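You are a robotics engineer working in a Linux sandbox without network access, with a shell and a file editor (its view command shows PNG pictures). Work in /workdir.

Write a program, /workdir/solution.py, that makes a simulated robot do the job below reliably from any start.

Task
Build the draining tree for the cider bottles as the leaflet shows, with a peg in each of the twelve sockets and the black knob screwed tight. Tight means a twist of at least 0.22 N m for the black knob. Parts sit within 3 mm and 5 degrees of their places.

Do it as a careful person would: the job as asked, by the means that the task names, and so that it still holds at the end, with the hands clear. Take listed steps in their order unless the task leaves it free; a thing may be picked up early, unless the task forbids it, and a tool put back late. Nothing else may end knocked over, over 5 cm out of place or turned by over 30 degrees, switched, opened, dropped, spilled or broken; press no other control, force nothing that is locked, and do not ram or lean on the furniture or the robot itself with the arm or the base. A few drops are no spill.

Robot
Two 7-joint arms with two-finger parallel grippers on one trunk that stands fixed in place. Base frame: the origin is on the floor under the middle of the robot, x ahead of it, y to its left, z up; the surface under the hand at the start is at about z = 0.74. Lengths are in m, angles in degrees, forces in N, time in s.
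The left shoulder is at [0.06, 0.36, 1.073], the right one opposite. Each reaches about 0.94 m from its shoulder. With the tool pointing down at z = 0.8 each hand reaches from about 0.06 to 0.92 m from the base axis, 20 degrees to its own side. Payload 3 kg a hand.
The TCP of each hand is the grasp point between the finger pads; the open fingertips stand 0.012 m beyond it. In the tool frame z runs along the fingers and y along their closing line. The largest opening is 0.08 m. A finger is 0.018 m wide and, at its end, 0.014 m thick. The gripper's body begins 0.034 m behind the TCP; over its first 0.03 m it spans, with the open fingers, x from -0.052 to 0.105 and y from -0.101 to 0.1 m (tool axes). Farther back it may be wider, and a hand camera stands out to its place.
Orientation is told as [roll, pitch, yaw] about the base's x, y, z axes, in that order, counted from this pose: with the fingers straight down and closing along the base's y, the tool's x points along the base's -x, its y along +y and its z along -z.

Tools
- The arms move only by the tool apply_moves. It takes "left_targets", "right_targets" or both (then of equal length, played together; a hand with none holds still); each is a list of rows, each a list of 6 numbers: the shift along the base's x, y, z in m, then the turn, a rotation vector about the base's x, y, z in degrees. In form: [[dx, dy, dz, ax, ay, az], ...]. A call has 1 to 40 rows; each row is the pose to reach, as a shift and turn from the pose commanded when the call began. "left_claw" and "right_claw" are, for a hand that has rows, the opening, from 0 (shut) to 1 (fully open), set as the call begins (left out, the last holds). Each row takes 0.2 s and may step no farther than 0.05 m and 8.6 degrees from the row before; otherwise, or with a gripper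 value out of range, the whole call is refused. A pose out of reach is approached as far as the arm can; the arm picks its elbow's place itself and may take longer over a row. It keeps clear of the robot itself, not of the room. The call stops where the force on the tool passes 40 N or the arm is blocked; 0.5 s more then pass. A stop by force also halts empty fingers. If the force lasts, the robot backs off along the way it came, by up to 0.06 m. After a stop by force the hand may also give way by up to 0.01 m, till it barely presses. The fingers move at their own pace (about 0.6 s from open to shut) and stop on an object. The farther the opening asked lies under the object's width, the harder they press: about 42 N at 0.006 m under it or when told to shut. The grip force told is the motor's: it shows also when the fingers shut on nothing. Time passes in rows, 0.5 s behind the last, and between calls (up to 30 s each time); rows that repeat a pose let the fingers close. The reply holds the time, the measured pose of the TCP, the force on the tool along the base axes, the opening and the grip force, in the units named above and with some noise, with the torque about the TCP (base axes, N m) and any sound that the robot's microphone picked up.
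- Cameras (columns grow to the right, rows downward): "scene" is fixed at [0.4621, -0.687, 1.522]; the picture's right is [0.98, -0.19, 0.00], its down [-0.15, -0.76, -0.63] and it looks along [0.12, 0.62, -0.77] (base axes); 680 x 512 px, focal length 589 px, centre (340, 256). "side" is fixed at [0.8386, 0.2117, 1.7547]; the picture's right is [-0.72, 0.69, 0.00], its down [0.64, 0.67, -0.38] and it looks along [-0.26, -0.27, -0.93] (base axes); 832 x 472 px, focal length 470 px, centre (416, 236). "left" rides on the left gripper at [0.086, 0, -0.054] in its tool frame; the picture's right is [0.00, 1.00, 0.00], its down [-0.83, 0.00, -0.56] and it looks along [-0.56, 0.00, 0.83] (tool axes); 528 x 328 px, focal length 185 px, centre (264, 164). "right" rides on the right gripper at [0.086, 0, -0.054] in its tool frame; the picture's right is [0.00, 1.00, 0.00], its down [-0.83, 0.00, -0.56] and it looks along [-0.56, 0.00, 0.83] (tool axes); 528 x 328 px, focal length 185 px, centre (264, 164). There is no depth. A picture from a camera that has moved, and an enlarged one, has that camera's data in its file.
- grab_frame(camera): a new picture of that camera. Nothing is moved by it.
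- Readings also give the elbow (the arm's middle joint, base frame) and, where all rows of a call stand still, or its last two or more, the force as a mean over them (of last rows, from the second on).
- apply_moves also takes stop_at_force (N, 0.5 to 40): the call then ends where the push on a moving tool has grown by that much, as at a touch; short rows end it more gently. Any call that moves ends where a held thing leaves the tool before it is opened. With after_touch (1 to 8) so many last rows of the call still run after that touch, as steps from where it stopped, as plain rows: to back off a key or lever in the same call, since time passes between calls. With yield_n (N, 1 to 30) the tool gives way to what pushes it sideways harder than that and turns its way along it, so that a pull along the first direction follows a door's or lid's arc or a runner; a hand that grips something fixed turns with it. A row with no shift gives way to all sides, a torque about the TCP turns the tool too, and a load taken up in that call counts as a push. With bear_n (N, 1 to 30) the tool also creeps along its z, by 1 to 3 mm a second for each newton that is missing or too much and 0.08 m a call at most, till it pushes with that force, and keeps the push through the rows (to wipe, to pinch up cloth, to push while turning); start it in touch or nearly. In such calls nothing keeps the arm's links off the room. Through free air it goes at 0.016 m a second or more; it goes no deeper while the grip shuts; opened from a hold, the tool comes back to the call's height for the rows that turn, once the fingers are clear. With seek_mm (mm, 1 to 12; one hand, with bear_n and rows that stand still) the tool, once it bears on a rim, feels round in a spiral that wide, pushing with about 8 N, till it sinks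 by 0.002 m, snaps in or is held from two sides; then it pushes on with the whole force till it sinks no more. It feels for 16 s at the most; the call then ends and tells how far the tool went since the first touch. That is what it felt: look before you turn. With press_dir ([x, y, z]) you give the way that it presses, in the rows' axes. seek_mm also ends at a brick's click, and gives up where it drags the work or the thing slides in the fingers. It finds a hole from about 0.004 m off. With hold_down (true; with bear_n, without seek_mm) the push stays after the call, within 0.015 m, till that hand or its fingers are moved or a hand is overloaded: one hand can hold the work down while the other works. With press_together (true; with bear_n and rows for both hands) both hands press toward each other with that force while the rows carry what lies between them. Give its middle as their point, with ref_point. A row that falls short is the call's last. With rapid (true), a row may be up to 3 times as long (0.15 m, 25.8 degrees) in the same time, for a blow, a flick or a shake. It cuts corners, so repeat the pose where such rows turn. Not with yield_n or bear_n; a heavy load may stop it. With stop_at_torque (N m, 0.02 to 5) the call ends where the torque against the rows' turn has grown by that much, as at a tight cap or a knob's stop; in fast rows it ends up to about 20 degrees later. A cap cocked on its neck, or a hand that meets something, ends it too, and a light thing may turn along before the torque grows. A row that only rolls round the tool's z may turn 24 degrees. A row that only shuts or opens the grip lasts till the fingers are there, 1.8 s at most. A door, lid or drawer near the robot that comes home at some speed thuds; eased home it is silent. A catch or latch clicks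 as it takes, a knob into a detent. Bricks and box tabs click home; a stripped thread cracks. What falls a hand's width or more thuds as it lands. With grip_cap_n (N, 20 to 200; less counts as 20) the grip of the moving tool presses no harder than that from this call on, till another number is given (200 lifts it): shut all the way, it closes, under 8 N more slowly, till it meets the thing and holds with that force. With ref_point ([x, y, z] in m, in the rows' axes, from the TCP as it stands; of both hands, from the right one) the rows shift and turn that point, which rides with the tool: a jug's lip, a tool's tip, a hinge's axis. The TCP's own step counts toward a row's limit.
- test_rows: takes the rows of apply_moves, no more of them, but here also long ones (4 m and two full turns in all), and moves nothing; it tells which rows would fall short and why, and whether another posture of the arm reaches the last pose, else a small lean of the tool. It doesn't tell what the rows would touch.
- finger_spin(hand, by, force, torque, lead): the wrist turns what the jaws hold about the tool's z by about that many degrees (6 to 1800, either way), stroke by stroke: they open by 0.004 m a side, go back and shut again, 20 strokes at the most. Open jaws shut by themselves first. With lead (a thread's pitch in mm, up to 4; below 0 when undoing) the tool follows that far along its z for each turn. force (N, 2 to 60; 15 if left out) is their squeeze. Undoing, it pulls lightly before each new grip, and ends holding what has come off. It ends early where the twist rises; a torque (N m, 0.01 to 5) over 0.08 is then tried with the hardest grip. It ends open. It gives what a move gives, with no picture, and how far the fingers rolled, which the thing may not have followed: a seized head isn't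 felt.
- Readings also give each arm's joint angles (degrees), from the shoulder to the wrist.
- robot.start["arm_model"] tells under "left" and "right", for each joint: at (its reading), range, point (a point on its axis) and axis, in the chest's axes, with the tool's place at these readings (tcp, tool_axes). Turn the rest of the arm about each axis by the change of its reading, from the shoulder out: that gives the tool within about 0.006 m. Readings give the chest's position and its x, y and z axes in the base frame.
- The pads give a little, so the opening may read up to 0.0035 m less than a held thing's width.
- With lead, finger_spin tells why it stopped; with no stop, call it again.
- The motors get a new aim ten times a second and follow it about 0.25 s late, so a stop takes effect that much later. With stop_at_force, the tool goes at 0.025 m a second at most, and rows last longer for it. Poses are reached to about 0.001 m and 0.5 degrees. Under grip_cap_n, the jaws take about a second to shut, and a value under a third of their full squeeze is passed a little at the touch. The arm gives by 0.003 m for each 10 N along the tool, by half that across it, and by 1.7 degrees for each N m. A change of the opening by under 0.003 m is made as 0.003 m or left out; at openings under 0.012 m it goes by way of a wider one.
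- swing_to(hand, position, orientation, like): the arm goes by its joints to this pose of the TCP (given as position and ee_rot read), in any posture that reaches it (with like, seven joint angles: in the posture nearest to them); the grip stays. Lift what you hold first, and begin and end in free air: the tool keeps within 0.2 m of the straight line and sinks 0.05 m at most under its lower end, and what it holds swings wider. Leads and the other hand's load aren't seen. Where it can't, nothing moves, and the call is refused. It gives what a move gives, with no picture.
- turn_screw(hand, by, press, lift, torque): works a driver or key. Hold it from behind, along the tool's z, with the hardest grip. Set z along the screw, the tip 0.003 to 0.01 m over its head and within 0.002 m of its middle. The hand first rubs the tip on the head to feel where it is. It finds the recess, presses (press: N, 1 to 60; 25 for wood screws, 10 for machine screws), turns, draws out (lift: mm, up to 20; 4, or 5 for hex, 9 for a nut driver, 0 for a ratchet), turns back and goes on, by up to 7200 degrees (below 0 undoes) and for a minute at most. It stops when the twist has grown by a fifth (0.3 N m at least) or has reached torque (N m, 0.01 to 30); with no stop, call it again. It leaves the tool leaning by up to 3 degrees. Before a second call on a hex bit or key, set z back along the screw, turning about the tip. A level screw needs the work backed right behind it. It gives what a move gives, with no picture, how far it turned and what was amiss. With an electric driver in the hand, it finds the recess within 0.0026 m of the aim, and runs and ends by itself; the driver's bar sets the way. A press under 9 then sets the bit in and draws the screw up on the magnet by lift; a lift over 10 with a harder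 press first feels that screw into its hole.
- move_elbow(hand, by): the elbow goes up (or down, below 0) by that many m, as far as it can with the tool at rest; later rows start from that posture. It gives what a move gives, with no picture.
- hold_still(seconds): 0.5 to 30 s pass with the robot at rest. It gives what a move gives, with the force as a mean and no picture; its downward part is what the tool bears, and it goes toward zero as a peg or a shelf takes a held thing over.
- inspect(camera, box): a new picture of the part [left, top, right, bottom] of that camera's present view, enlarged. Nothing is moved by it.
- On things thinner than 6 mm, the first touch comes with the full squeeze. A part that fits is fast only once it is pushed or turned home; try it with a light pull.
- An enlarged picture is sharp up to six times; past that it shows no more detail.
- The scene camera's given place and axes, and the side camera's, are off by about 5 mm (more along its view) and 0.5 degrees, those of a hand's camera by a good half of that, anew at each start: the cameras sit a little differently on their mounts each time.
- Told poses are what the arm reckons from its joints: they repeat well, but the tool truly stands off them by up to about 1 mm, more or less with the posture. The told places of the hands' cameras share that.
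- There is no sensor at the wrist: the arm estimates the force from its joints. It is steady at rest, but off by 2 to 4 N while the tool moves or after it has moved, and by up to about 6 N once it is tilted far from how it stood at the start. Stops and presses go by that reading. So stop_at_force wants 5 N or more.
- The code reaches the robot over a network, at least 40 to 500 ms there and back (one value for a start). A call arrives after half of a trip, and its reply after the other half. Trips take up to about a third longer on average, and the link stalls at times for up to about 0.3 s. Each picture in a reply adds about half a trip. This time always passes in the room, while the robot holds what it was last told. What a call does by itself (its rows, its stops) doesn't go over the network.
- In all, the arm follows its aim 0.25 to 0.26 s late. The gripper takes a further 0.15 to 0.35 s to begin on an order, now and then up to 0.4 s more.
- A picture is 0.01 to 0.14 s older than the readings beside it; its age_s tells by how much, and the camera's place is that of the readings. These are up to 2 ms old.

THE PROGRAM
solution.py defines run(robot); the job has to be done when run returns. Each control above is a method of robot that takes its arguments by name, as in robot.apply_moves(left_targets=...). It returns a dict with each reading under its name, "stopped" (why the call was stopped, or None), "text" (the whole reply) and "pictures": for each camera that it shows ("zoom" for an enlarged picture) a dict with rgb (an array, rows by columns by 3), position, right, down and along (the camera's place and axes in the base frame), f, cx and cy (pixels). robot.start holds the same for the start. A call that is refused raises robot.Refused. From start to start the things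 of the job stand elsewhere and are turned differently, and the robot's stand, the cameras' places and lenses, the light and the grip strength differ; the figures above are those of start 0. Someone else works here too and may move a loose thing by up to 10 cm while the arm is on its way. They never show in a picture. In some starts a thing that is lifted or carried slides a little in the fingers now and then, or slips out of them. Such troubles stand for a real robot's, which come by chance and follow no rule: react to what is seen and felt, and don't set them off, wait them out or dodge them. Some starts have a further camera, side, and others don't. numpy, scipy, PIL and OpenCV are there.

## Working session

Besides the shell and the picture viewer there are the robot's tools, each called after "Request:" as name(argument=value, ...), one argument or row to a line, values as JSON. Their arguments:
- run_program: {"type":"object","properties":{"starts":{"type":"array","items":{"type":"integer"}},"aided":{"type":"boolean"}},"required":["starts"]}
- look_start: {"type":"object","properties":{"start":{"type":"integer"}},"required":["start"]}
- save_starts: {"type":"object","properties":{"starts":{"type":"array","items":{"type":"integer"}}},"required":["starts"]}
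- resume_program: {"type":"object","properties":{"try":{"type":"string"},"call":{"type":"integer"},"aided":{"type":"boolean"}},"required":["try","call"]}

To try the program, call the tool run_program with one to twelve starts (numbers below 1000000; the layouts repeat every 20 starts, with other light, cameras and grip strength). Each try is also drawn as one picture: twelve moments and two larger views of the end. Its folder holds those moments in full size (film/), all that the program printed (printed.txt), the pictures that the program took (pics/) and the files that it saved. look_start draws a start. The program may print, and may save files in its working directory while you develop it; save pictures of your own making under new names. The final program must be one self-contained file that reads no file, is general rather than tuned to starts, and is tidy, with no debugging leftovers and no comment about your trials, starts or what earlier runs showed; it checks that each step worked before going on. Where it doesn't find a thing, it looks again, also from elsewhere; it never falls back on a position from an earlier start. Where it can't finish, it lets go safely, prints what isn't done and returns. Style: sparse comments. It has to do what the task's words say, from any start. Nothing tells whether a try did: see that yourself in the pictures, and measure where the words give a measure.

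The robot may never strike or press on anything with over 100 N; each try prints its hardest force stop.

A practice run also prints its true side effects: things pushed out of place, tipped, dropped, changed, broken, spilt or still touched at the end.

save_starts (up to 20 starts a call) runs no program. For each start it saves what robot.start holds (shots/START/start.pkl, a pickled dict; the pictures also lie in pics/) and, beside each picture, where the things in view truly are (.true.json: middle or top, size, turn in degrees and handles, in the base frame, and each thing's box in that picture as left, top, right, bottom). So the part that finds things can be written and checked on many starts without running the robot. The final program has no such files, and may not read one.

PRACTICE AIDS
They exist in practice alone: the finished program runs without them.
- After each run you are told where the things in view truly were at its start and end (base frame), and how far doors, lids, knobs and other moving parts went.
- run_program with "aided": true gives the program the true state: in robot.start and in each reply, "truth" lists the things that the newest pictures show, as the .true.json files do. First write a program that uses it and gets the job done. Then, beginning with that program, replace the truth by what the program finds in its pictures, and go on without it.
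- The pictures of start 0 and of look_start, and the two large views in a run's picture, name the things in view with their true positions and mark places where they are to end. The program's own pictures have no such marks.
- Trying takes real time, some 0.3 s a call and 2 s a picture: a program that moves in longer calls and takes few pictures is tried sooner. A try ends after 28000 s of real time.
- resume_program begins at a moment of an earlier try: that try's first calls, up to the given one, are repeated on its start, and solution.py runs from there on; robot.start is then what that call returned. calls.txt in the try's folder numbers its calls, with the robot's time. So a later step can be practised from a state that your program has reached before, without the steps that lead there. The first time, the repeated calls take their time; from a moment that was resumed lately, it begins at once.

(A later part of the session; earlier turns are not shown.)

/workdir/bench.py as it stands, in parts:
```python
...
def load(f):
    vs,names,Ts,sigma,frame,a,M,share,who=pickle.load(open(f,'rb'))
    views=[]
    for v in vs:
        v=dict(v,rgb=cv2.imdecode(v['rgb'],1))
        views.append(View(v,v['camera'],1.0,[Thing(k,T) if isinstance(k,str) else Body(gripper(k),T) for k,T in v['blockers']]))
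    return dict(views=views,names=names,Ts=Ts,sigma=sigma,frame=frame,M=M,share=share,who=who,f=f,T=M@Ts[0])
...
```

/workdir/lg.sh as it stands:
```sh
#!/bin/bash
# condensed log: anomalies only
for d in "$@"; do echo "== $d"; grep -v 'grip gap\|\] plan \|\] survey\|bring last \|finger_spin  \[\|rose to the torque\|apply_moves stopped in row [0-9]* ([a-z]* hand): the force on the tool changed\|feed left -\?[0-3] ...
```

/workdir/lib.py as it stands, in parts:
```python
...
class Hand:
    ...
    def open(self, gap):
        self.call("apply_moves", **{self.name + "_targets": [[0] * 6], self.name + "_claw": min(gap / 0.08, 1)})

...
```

Request:
run_program(
  starts=[0,1,2,3,4,5,6,7],
  aided=true,
)

```text
start 0: the program ran to its end; ended at 353 s after 253 calls; force stops 0; side effects: none; picture: runs/019_start0/film.png
truly, at the start (base frame, m): enamel drip dish middle [0.602, -0.02, 0.856], turned -72.0 degrees; six-socket hub middle [0.75, 0.197, 0.773], turned 104.0 degrees; tree peg middle [0.598, 0.29, 0.799], turned -111.0 degrees; tree peg middle [0.581, 0.245, 0.799], turned -111.0 degrees; tree peg middle [0.564, 0.2, 0.799], turned -111.0 degrees; tree peg middle [0.643, 0.273, 0.799], turned -111.0 degrees; tree peg middle [0.626, 0.228, 0.799], turned -111.0 degrees; tree peg middle [0.608, 0.183, 0.799], turned -111.0 degrees; six-socket hub middle [0.782, -0.366, 0.773], turned 152.0 degrees; tree peg middle [0.477, -0.2, 0.799], turned -96.0 degrees; tree peg middle [0.472, -0.248, 0.799], turned -96.0 degrees; tree peg middle [0.466, -0.295, 0.799], turned -96.0 degrees; tree peg middle [0.525, -0.205, 0.799], turned -96.0 degrees; tree peg middle [0.519, -0.253, 0.799], turned -96.0 degrees; tree peg middle [0.514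, -0.301, 0.799], turned -96.0 degrees; blue spacer middle [0.413, 0.372, 0.762], turned 160.0 degrees
truly, at the end (base frame, m): enamel drip dish middle [0.602, -0.02, 0.856], turned -72.0 degrees; six-socket hub middle [0.74, 0.115, 0.773], turned -121.0 degrees; tree peg middle [0.598, 0.29, 0.799], turned -111.0 degrees; tree peg middle [0.618, 0.03, 0.824], turned -91.0 degrees; tree peg middle [0.582, 0.061, 0.763], turned -10.0 degrees; tree peg middle [0.643, 0.273, 0.799], turned -111.0 degrees; tree peg middle [0.626, 0.228, 0.799], turned -111.0 degrees; tree peg middle [0.504, -0.02, 0.766], turned -89.0 degrees; six-socket hub middle [0.602, -0.02, 0.803], turned -167.0 degrees; tree peg middle [0.473, -0.131, 0.745], turned 143.0 degrees; tree peg middle [0.472, -0.248, 0.799], turned -96.0 degrees; tree peg middle [0.466, -0.295, 0.799], turned -96.0 degrees; tree peg middle [0.551, -0.174, 0.745], turned -88.0 degrees; tree peg middle [0.519, -0.253, 0.799], turned -96.0 degrees; tree peg middle [0.653, -0.008, 0.824], turned -142.0 degrees; blue spacer middle [0.594, 0.028, 0.77], turned 150.0 degrees

start 1: the program ran to its end; ended at 102 s after 72 calls; force stops 0; side effects: bt peg14 is still touched; picture: runs/019_start1/film.png
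truly, at the start (base frame, m): enamel drip dish middle [0.5, 0.054, 0.856], turned -117.0 degrees; six-socket hub middle [0.703, 0.317, 0.773], turned -53.0 degrees; tree peg middle [0.532, 0.372, 0.799], turned -92.0 degrees; tree peg middle [0.531, 0.324, 0.799], turned -92.0 degrees; tree peg middle [0.529, 0.276, 0.799], turned -92.0 degrees; tree peg middle [0.58, 0.37, 0.799], turned -92.0 degrees; tree peg middle [0.579, 0.322, 0.799], turned -92.0 degrees; tree peg middle [0.577, 0.274, 0.799], turned -92.0 degrees; six-socket hub middle [0.662, -0.205, 0.773], turned -22.0 degrees; tree peg middle [0.487, -0.204, 0.799], turned -89.0 degrees; tree peg middle [0.487, -0.252, 0.799], turned -89.0 degrees; tree peg middle [0.488, -0.3, 0.799], turned -89.0 degrees; tree peg middle [0.535, -0.203, 0.799], turned -89.0 degrees; tree peg middle [0.535, -0.251, 0.799], turned -89.0 degrees; tree peg middle [0.536, -0.299, 0.799], turned -89.0 degrees; blue spacer middle [0.359, 0.238, 0.762], turned 32.0 degrees
truly, at the end (base frame, m): enamel drip dish middle [0.441, 0.112, 0.856], turned -117.0 degrees; six-socket hub middle [0.703, 0.317, 0.773], turned -53.0 degrees; tree peg middle [0.532, 0.372, 0.799], turned -92.0 degrees; tree peg middle [0.531, 0.324, 0.799], turned -92.0 degrees; tree peg middle [0.529, 0.276, 0.799], turned -92.0 degrees; tree peg middle [0.58, 0.37, 0.799], turned -92.0 degrees; tree peg middle [0.579, 0.322, 0.799], turned -92.0 degrees; tree peg middle [0.577, 0.274, 0.799], turned -92.0 degrees; six-socket hub middle [0.494, 0.06, 0.788], turned 2.0 degrees; tree peg middle [0.487, -0.204, 0.799], turned -89.0 degrees; tree peg middle [0.487, -0.252, 0.799], turned -89.0 degrees; tree peg middle [0.488, -0.3, 0.799], turned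 -89.0 degrees; tree peg middle [0.535, -0.203, 0.799], turned -89.0 degrees; tree peg middle [0.615, -0.261, 1.122], turned -148.0 degrees; tree peg middle [0.536, -0.299, 0.799], turned -89.0 degrees; blue spacer middle [0.359, 0.238, 0.762], turned 32.0 degrees

start 2: the program ran to its end; ended at 348 s after 247 calls; force stops 0; side effects: none; picture: runs/019_start2/film.png
truly, at the start (base frame, m): enamel drip dish middle [0.685, -0.008, 0.856], turned 98.0 degrees; six-socket hub middle [0.828, 0.21, 0.773], turned -9.0 degrees; tree peg middle [0.629, 0.326, 0.799], turned -64.0 degrees; tree peg middle [0.65, 0.283, 0.799], turned -64.0 degrees; tree peg middle [0.671, 0.24, 0.799], turned -64.0 degrees; tree peg middle [0.672, 0.347, 0.799], turned -64.0 degrees; tree peg middle [0.693, 0.304, 0.799], turned -64.0 degrees; tree peg middle [0.714, 0.261, 0.799], turned -64.0 degrees; six-socket hub middle [0.721, -0.198, 0.773], turned 98.0 degrees; tree peg middle [0.497, -0.197, 0.799], turned -112.0 degrees; tree peg middle [0.479, -0.241, 0.799], turned -112.0 degrees; tree peg middle [0.461, -0.286, 0.799], turned -112.0 degrees; tree peg middle [0.542, -0.215, 0.799], turned -112.0 degrees; tree peg middle [0.523, -0.259, 0.799], turned -112.0 degrees; tree peg middle [0.505, -0.304, 0.799], turned -112.0 degrees; blue spacer middle [0.641, 0.152, 0.762], turned -111.0 degrees
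truly, at the end (base frame, m): enamel drip dish middle [0.685, -0.008, 0.856], turned 98.0 degrees; six-socket hub middle [0.727, 0.018, 0.823], turned -51.0 degrees; tree peg middle [0.717, 0.035, 0.823], turned -17.0 degrees; tree peg middle [0.65, 0.284, 0.799], turned -46.0 degrees; tree peg middle [0.671, 0.24, 0.799], turned -64.0 degrees; tree peg middle [0.605, 0.388, 0.761], turned 56.0 degrees; tree peg middle [0.693, 0.304, 0.799], turned -64.0 degrees; tree peg middle [0.714, 0.261, 0.799], turned -64.0 degrees; six-socket hub middle [0.685, -0.008, 0.803], turned 113.0 degrees; tree peg middle [0.495, -0.198, 0.799], turned -112.0 degrees; tree peg middle [0.723, -0.203, 0.745], turned -155.0 degrees; tree peg middle [0.459, -0.287, 0.799], turned -112.0 degrees; tree peg middle [0.539, -0.215, 0.799], turned -108.0 degrees; tree peg middle [0.781, 0.074, 0.762], turned -2.0 degrees; tree peg middle [0.736, -0.017, 0.824], turned -130.0 degrees; blue spacer middle [0.685, -0.007, 0.859], turned -110.0 degrees

start 3: the program ran to its end; ended at 407 s after 242 calls; force stops 0; side effects: none; picture: runs/019_start3/film.png
truly, at the start (base frame, m): enamel drip dish middle [0.562, 0.131, 0.856], turned -10.0 degrees; six-socket hub middle [0.542, 0.391, 0.773], turned 77.0 degrees; tree peg middle [0.304, 0.397, 0.799], turned -75.0 degrees; tree peg middle [0.316, 0.351, 0.799], turned -75.0 degrees; tree peg middle [0.329, 0.304, 0.799], turned -75.0 degrees; tree peg middle [0.351, 0.409, 0.799], turned -75.0 degrees; tree peg middle [0.363, 0.363, 0.799], turned -75.0 degrees; tree peg middle [0.375, 0.317, 0.799], turned -75.0 degrees; six-socket hub middle [0.543, -0.308, 0.773], turned -115.0 degrees; tree peg middle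 [0.406, -0.045, 0.799], turned -125.0 degrees; tree peg middle [0.378, -0.084, 0.799], turned -125.0 degrees; tree peg middle [0.35, -0.123, 0.799], turned -125.0 degrees; tree peg middle [0.445, -0.072, 0.799], turned -125.0 degrees; tree peg middle [0.417, -0.111, 0.799], turned -125.0 degrees; tree peg middle [0.389, -0.151, 0.799], turned -125.0 degrees; blue spacer middle [0.694, 0.308, 0.762], turned 50.0 degrees
truly, at the end (base frame, m): enamel drip dish middle [0.562, 0.131, 0.856], turned -10.0 degrees; six-socket hub middle [0.609, 0.182, 0.781], turned 132.0 degrees; tree peg middle [0.304, 0.397, 0.799], turned -75.0 degrees; tree peg middle [0.316, 0.351, 0.799], turned -75.0 degrees; tree peg middle [0.329, 0.304, 0.799], turned -75.0 degrees; tree peg middle [0.351, 0.409, 0.799], turned -75.0 degrees; tree peg middle [0.363, 0.363, 0.799], turned -75.0 degrees; tree peg middle [0.525, 0.111, 0.753], turned 153.0 degrees; six-socket hub middle [0.562, 0.13, 0.803], turned -99.0 degrees; tree peg middle [0.482, -0.099, 0.745], turned 6.0 degrees; tree peg middle [0.497, -0.073, 0.745], turned 12.0 degrees; tree peg middle [0.54, -0.017, 0.758], turned 171.0 degrees; tree peg middle [0.611, 0.149, 0.824], turned -66.0 degrees; tree peg middle [0.603, 0.098, 0.824], turned -152.0 degrees; tree peg middle [0.39, -0.151, 0.799], turned -126.0 degrees; blue spacer middle [0.617, 0.353, 0.752], turned -7.0 degrees

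start 4: the program ran to its end; ended at 347 s after 247 calls; force stops 0; side effects: none; picture: runs/019_start4/film.png
truly, at the start (base frame, m): enamel drip dish middle [0.591, 0.009, 0.856], turned 117.0 degrees; six-socket hub middle [0.714, 0.313, 0.773], turned 34.0 degrees; tree peg middle [0.541, 0.357, 0.799], turned -119.0 degrees; tree peg middle [0.518, 0.315, 0.799], turned -119.0 degrees; tree peg middle [0.495, 0.272, 0.799], turned -119.0 degrees; tree peg middle [0.583, 0.334, 0.799], turned -119.0 degrees; tree peg middle [0.56, 0.292, 0.799], turned -119.0 degrees; tree peg middle [0.537, 0.249, 0.799], turned -119.0 degrees; six-socket hub middle [0.65, -0.35, 0.773], turned 133.0 degrees; tree peg middle [0.497, -0.219, 0.799], turned -103.0 degrees; tree peg middle [0.486, -0.266, 0.799], turned -103.0 degrees; tree peg middle [0.475, -0.312, 0.799], turned -103.0 degrees; tree peg middle [0.544, -0.23, 0.799], turned -103.0 degrees; tree peg middle [0.533, -0.276, 0.799], turned -103.0 degrees; tree peg middle [0.522, -0.323, 0.799], turned -103.0 degrees; blue spacer middle [0.346, 0.2, 0.762], turned 34.0 degrees
truly, at the end (base frame, m): enamel drip dish middle [0.591, 0.009, 0.856], turned 117.0 degrees; six-socket hub middle [0.709, 0.242, 0.773], turned 32.0 degrees; tree peg middle [0.459, 0.123, 0.745], turned -148.0 degrees; tree peg middle [0.628, 0.046, 0.824], turned -119.0 degrees; tree peg middle [0.495, 0.272, 0.799], turned -119.0 degrees; tree peg middle [0.634, 0.436, 0.745], turned 78.0 degrees; tree peg middle [0.685, 0.148, 0.745], turned 153.0 degrees; tree peg middle [0.536, 0.253, 0.799], turned -120.0 degrees; six-socket hub middle [0.591, 0.009, 0.803], turned 165.0 degrees; tree peg middle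 [0.497, -0.219, 0.799], turned -104.0 degrees; tree peg middle [0.682, -0.224, 0.745], turned -40.0 degrees; tree peg middle [0.475, -0.312, 0.799], turned -103.0 degrees; tree peg middle [0.544, -0.23, 0.799], turned -103.0 degrees; tree peg middle [0.533, -0.276, 0.799], turned -103.0 degrees; tree peg middle [0.641, -0.005, 0.824], turned 161.0 degrees; blue spacer middle [0.537, 0.079, 0.77], turned 1.0 degrees

start 5: the program ran to its end; ended at 421 s after 250 calls; force stops 1, the hardest at 40 N; side effects: bt peg10 on the floor; picture: runs/019_start5/film.png
truly, at the start (base frame, m): enamel drip dish middle [0.456, 0.111, 0.856], turned -150.0 degrees; six-socket hub middle [0.706, 0.115, 0.773], turned -120.0 degrees; tree peg middle [0.452, 0.424, 0.799], turned -97.0 degrees; tree peg middle [0.446, 0.376, 0.799], turned -97.0 degrees; tree peg middle [0.44, 0.328, 0.799], turned -97.0 degrees; tree peg middle [0.499, 0.418, 0.799], turned -97.0 degrees; tree peg middle [0.494, 0.37, 0.799], turned -97.0 degrees; tree peg middle [0.488, 0.323, 0.799], turned -97.0 degrees; six-socket hub middle [0.604, -0.128, 0.773], turned 15.0 degrees; tree peg middle [0.415, -0.096, 0.799], turned -103.0 degrees; tree peg middle [0.405, -0.143, 0.799], turned -103.0 degrees; tree peg middle [0.394, -0.189, 0.799], turned -103.0 degrees; tree peg middle [0.462, -0.107, 0.799], turned -103.0 degrees; tree peg middle [0.451, -0.153, 0.799], turned -103.0 degrees; tree peg middle [0.441, -0.2, 0.799], turned -103.0 degrees; blue spacer middle [0.557, 0.305, 0.762], turned -151.0 degrees
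truly, at the end (base frame, m): enamel drip dish middle [0.456, 0.111, 0.856], turned -150.0 degrees; six-socket hub middle [0.456, 0.111, 0.803], turned -60.0 degrees; tree peg middle [0.452, 0.424, 0.799], turned -97.0 degrees; tree peg middle [0.446, 0.376, 0.799], turned -97.0 degrees; tree peg middle [0.492, 0.253, 0.745], turned -103.0 degrees; tree peg middle [0.499, 0.418, 0.799], turned -97.0 degrees; tree peg middle [0.494, 0.37, 0.799], turned -97.0 degrees; tree peg middle [0.482, 0.156, 0.824], turned -44.0 degrees; six-socket hub middle [0.553, -0.014, 0.773], turned 15.0 degrees; tree peg middle [0.955, 0.495, 0.005], turned -13.0 degrees; tree peg middle [0.423, 0.045, 0.762], turned 22.0 degrees; tree peg middle [0.394, -0.189, 0.799], turned -103.0 degrees; tree peg middle [0.462, -0.106, 0.799], turned -103.0 degrees; tree peg middle [0.508, 0.111, 0.824], turned -177.0 degrees; tree peg middle [0.407, 0.171, 0.753], turned -53.0 degrees; blue spacer middle [0.551, 0.265, 0.762], turned -158.0 degrees

start 6: the program ran to its end; ended at 330 s after 240 calls; force stops 0; side effects: none; picture: runs/019_start6/film.png
truly, at the start (base frame, m): enamel drip dish middle [0.401, 0.078, 0.856], turned -91.0 degrees; six-socket hub middle [0.55, 0.385, 0.773], turned 43.0 degrees; tree peg middle [0.393, 0.433, 0.799], turned -101.0 degrees; tree peg middle [0.384, 0.386, 0.799], turned -101.0 degrees; tree peg middle [0.374, 0.338, 0.799], turned -101.0 degrees; tree peg middle [0.44, 0.423, 0.799], turned -101.0 degrees; tree peg middle [0.431, 0.376, 0.799], turned -101.0 degrees; tree peg middle [0.421, 0.329, 0.799], turned -101.0 degrees; six-socket hub middle [0.608, -0.001, 0.773], turned -71.0 degrees; tree peg middle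 [0.358, -0.095, 0.799], turned -93.0 degrees; tree peg middle [0.356, -0.143, 0.799], turned -93.0 degrees; tree peg middle [0.353, -0.191, 0.799], turned -93.0 degrees; tree peg middle [0.406, -0.097, 0.799], turned -93.0 degrees; tree peg middle [0.404, -0.145, 0.799], turned -93.0 degrees; tree peg middle [0.401, -0.193, 0.799], turned -93.0 degrees; blue spacer middle [0.374, 0.233, 0.762], turned -134.0 degrees
truly, at the end (base frame, m): enamel drip dish middle [0.401, 0.078, 0.856], turned -91.0 degrees; six-socket hub middle [0.55, 0.314, 0.773], turned 32.0 degrees; tree peg middle [0.393, 0.433, 0.799], turned -101.0 degrees; tree peg middle [0.384, 0.386, 0.799], turned -101.0 degrees; tree peg middle [0.374, 0.338, 0.799], turned -101.0 degrees; tree peg middle [0.442, -0.08, 0.751], turned 173.0 degrees; tree peg middle [0.431, 0.376, 0.799], turned -101.0 degrees; tree peg middle [0.437, 0.041, 0.824], turned 141.0 degrees; six-socket hub middle [0.4, 0.078, 0.803], turned -45.0 degrees; tree peg middle [0.358, -0.095, 0.799], turned -93.0 degrees; tree peg middle [0.348, -0.093, 0.775], turned -173.0 degrees; tree peg middle [0.351, -0.193, 0.799], turned -92.0 degrees; tree peg middle [0.451, 0.091, 0.824], turned -168.0 degrees; tree peg middle [0.404, -0.145, 0.799], turned -93.0 degrees; tree peg middle [0.436, -0.049, 0.745], turned -103.0 degrees; blue spacer middle [0.401, 0.078, 0.858], turned -167.0 degrees

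start 7: the program ran to its end; ended at 380 s after 244 calls; force stops 0; side effects: none; picture: runs/019_start7/film.png
truly, at the start (base frame, m): enamel drip dish middle [0.536, -0.038, 0.856], turned -68.0 degrees; six-socket hub middle [0.328, 0.173, 0.773], turned 84.0 degrees; tree peg middle [0.41, 0.255, 0.799], turned -90.0 degrees; tree peg middle [0.411, 0.207, 0.799], turned -90.0 degrees; tree peg middle [0.411, 0.159, 0.799], turned -90.0 degrees; tree peg middle [0.458, 0.255, 0.799], turned -90.0 degrees; tree peg middle [0.459, 0.207, 0.799], turned -90.0 degrees; tree peg middle [0.459, 0.159, 0.799], turned -90.0 degrees; six-socket hub middle [0.559, -0.302, 0.773], turned 51.0 degrees; tree peg middle [0.391, -0.227, 0.799], turned -84.0 degrees; tree peg middle [0.396, -0.275, 0.799], turned -84.0 degrees; tree peg middle [0.402, -0.322, 0.799], turned -84.0 degrees; tree peg middle [0.439, -0.222, 0.799], turned -84.0 degrees; tree peg middle [0.444, -0.269, 0.799], turned -84.0 degrees; tree peg middle [0.449, -0.317, 0.799], turned -84.0 degrees; blue spacer middle [0.647, 0.153, 0.762], turned 173.0 degrees
truly, at the end (base frame, m): enamel drip dish middle [0.536, -0.038, 0.856], turned -68.0 degrees; six-socket hub middle [0.328, 0.176, 0.773], turned 75.0 degrees; tree peg middle [0.566, 0.013, 0.761], turned -56.0 degrees; tree peg middle [0.424, 0.244, 0.775], turned 5.0 degrees; tree peg middle [0.409, 0.155, 0.799], turned -89.0 degrees; tree peg middle [0.588, -0.031, 0.824], turned -153.0 degrees; tree peg middle [0.557, 0.011, 0.824], turned -108.0 degrees; tree peg middle [0.421, 0.099, 0.762], turned -66.0 degrees; six-socket hub middle [0.536, -0.037, 0.803], turned 67.0 degrees; tree peg middle [0.391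, -0.227, 0.799], turned -84.0 degrees; tree peg middle [0.396, -0.275, 0.799], turned -84.0 degrees; tree peg middle [0.401, -0.323, 0.799], turned -84.0 degrees; tree peg middle [0.439, -0.222, 0.799], turned -84.0 degrees; tree peg middle [0.57, -0.125, 0.765], turned 152.0 degrees; tree peg middle [0.449, -0.318, 0.799], turned -84.0 degrees; blue spacer middle [0.623, 0.078, 0.762], turned 163.0 degrees
```

```bash
cd /workdir; grep -h 'DROP\|TOUCH\|skip\|REFUSED\|CRASH' runs/019_start[0-7]/log.txt | cut -c1-250 | sed 's/  */ /g' | grep -v DROP; W=200 ./lg.sh runs/019_start1 | head -40
python3 - <<'E'
import pickle,glob,cv2,numpy as np
def mosaic(f):
    d=pickle.load(open(f,'rb')); t=[cv2.imdecode(x['rgb'],1) for x in d['tiles']]
    return d,np.vstack([np.hstack(t[3*j:3*j+3]) for j in range(3)])
ims=[]
for n in (0,2,3,4,5,6,7):
    for h in ('left1','right1'):
        d,m=mosaic(f'runs/019_start{n}/mos_{h}.pkl'); m=cv2.resize(m[:800,200:1400,::-1],None,fx=.6,fy=.6,interpolation=cv2.INTER_AREA); cv2.putText(m,f'{n}{h}',(5,20),0,.7,(0,255,255),2); ims.append(m)
print(d['tiles'][0]['f'],d['tiles'][4]['cx'],d['tiles'][4]['cy'],cv2.imdecode(d['tiles'][0]['rgb'],1).shape)
print([t for t in d['truth'] if t['centre'][2]<0.79][:6])
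cv2.imwrite('v1.png',np.vstack([np.hstack(ims[2*i:2*i+2]) for i in range(3)])); cv2.imwrite('v2.png',np.vstack([np.hstack(ims[2*i:2*i+2]) for i in range(3,7)]))
E
```

```text
[350|252] TOUCH 0.012199999999999989 [1.3, -1.1, 0.6]
[101|72] CRASH Traceback (most recent call last):
[345|246] TOUCH 0.012199999999999989 [-2.6, 1.8, 0.4]
[402|242] CRASH Traceback (most recent call last):
 job.go(h, h.posture_for(rise(0.1) @ T)); h.open(0.025); h.move(T); h.slide(rise(-0.04) @ T, UP, 6); _log('TOUCH', h.T[2, 3] - TABLE, h.reading['right_ft_force'])
[346|247] CRASH Traceback (most recent call last):
 job.go(h, h.posture_for(rise(0.1) @ T)); h.open(0.025); h.move(T); h.slide(rise(-0.04) @ T, UP, 6); _log('TOUCH', h.T[2, 3] - TABLE, h.reading['right_ft_force'])
[418|249] TOUCH 0.012600000000000056 [0.3, -1.8, -1.0]
[328|240] CRASH Traceback (most recent call last):
 job.go(h, h.posture_for(rise(0.1) @ T)); h.open(0.025); h.move(T); h.slide(rise(-0.04) @ T, UP, 6); _log('TOUCH', h.T[2, 3] - TABLE, h.reading['right_ft_force'])
[376|244] CRASH Traceback (most recent call last):
 job.go(h, h.posture_for(rise(0.1) @ T)); h.open(0.025); h.move(T); h.slide(rise(-0.04) @ T, UP, 6); _log('TOUCH', h.T[2, 3] - TABLE, h.reading['right_ft_force'])
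== runs/019_start1
[32|25] fit#11 measure_rod rod share 0.12 d[-1.3 -1.1 0.1] r[ 0. -0.1 0. ] at[498.3 52.1 740.1]
[53|38] fit#14 measure_rod rod share 0.00 d[-0. 0. -0.1] r[0. 0. 0.] at[499.2 53.1 739.9]
[64|41] feed left -5.6 F[0.5, 0.6, -0.7] cpu 0.0
[84|54] fit#17 settle hub share 0.30 d[ 0. -0.6 0. ] r[-0. 0. 0.7] at[499.8 60.4 770. ] truth[ 5.8 0.4 15. ] dyaw 2.7
[87|57] find dish cpu 0.4
[90|59] fit#20 settle hub share 0.14 d[0.1 1.6 0. ] r[ 0. -0. -0.5] at[444.7 117.5 770. ]
[92|62] find dish cpu 0.3
[94|64] fit#23 settle hub share 0.13 d[-2.3 -0.1 0. ] r[-0. -0. 1.1] at[429. 104.2 770. ]
[96|67] find dish cpu 0.3
[99|69] fit#26 settle hub share 0.14 d[ 0.5 0.4 -0. ] r[ 0. -0. -2.4] at[447.5 105.9 770. ]
[101|72] find dish cpu 0.3
[101|72] bring: TROUBLE the place on the tree isn't seen clearly
[101|72] CRASH Traceback (most recent call last):
 File "solution.py", line 1413, in run
 for k in range(2): job.install('peg', lambda: seat(k))
 ~~~~~~~~~~~^^^^^^^^^^^^^^^^^^^^^^^^
 File "solution.py", line 1253, in install
 return plan.hand, self.insert(plan.hand, locate)
 ~~~~~~~~~~~^^^^^^^^^^^^^^^^^^^
 File "solution.py", line 1225, in insert
 seat, home, last = self.bring(hand, locate)
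 ~~~~~~~~~~^^^^^^^^^^^^^^
 File "solution.py", line 1332, in g
 try: r = f(self, *a, **k)
 ~^^^^^^^^^^^^^^^
 File "solution.py", line 1203, in bring
 raise Trouble("the place on the tree isn't seen clearly")
<run_path>.Trouble: the place on the tree isn't seen clearly

555.2 264.0 165.5 (328, 528, 3)
[{'name': 'six-socket hub', 'centre': [0.328, 0.176, 0.773], 'size': [0.086, 0.077, 0.066], 'yaw': 75.0, 'tilt': 0, 'foot_top_z': [0.74, 0.806]}, {'name': 'tree peg', 'centre': [0.566, 0.013, 0.761], 'size': [0.01, 0.01, 0.11], 'yaw': -56.0, 'tilt': 81, 'foot_top_z': [0.746, 0.776]}, {'name': 'tree peg', 'centre': [0.424, 0.244, 0.775], 'size': [0.01, 0.01, 0.11], 'yaw': 5.0, 'tilt': 90, 'foot_top_z': [0.768, 0.782]}, {'name': 'tree peg', 'centre': [0.421, 0.099, 0.762], 'size': [0.01, 0.01, 0.11], 'yaw': -66.0, 'tilt': 70, 'foot_top_z': [0.739, 0.786]}, {'name': 'tree peg', 'centre': [0.57, -0.125, 0.765], 'size': [0.01, 0.01, 0.11], 'yaw': 152.0, 'tilt': 76, 'foot_top_z': [0.747, 0.784]}, {'name': 'blue spacer', 'centre': [0.623, 0.078, 0.762], 'size': [0.026, 0.025, 0.045], 'yaw': 163.0, 'tilt': 0, 'foot_top_z': [0.74, 0.785]}]
```

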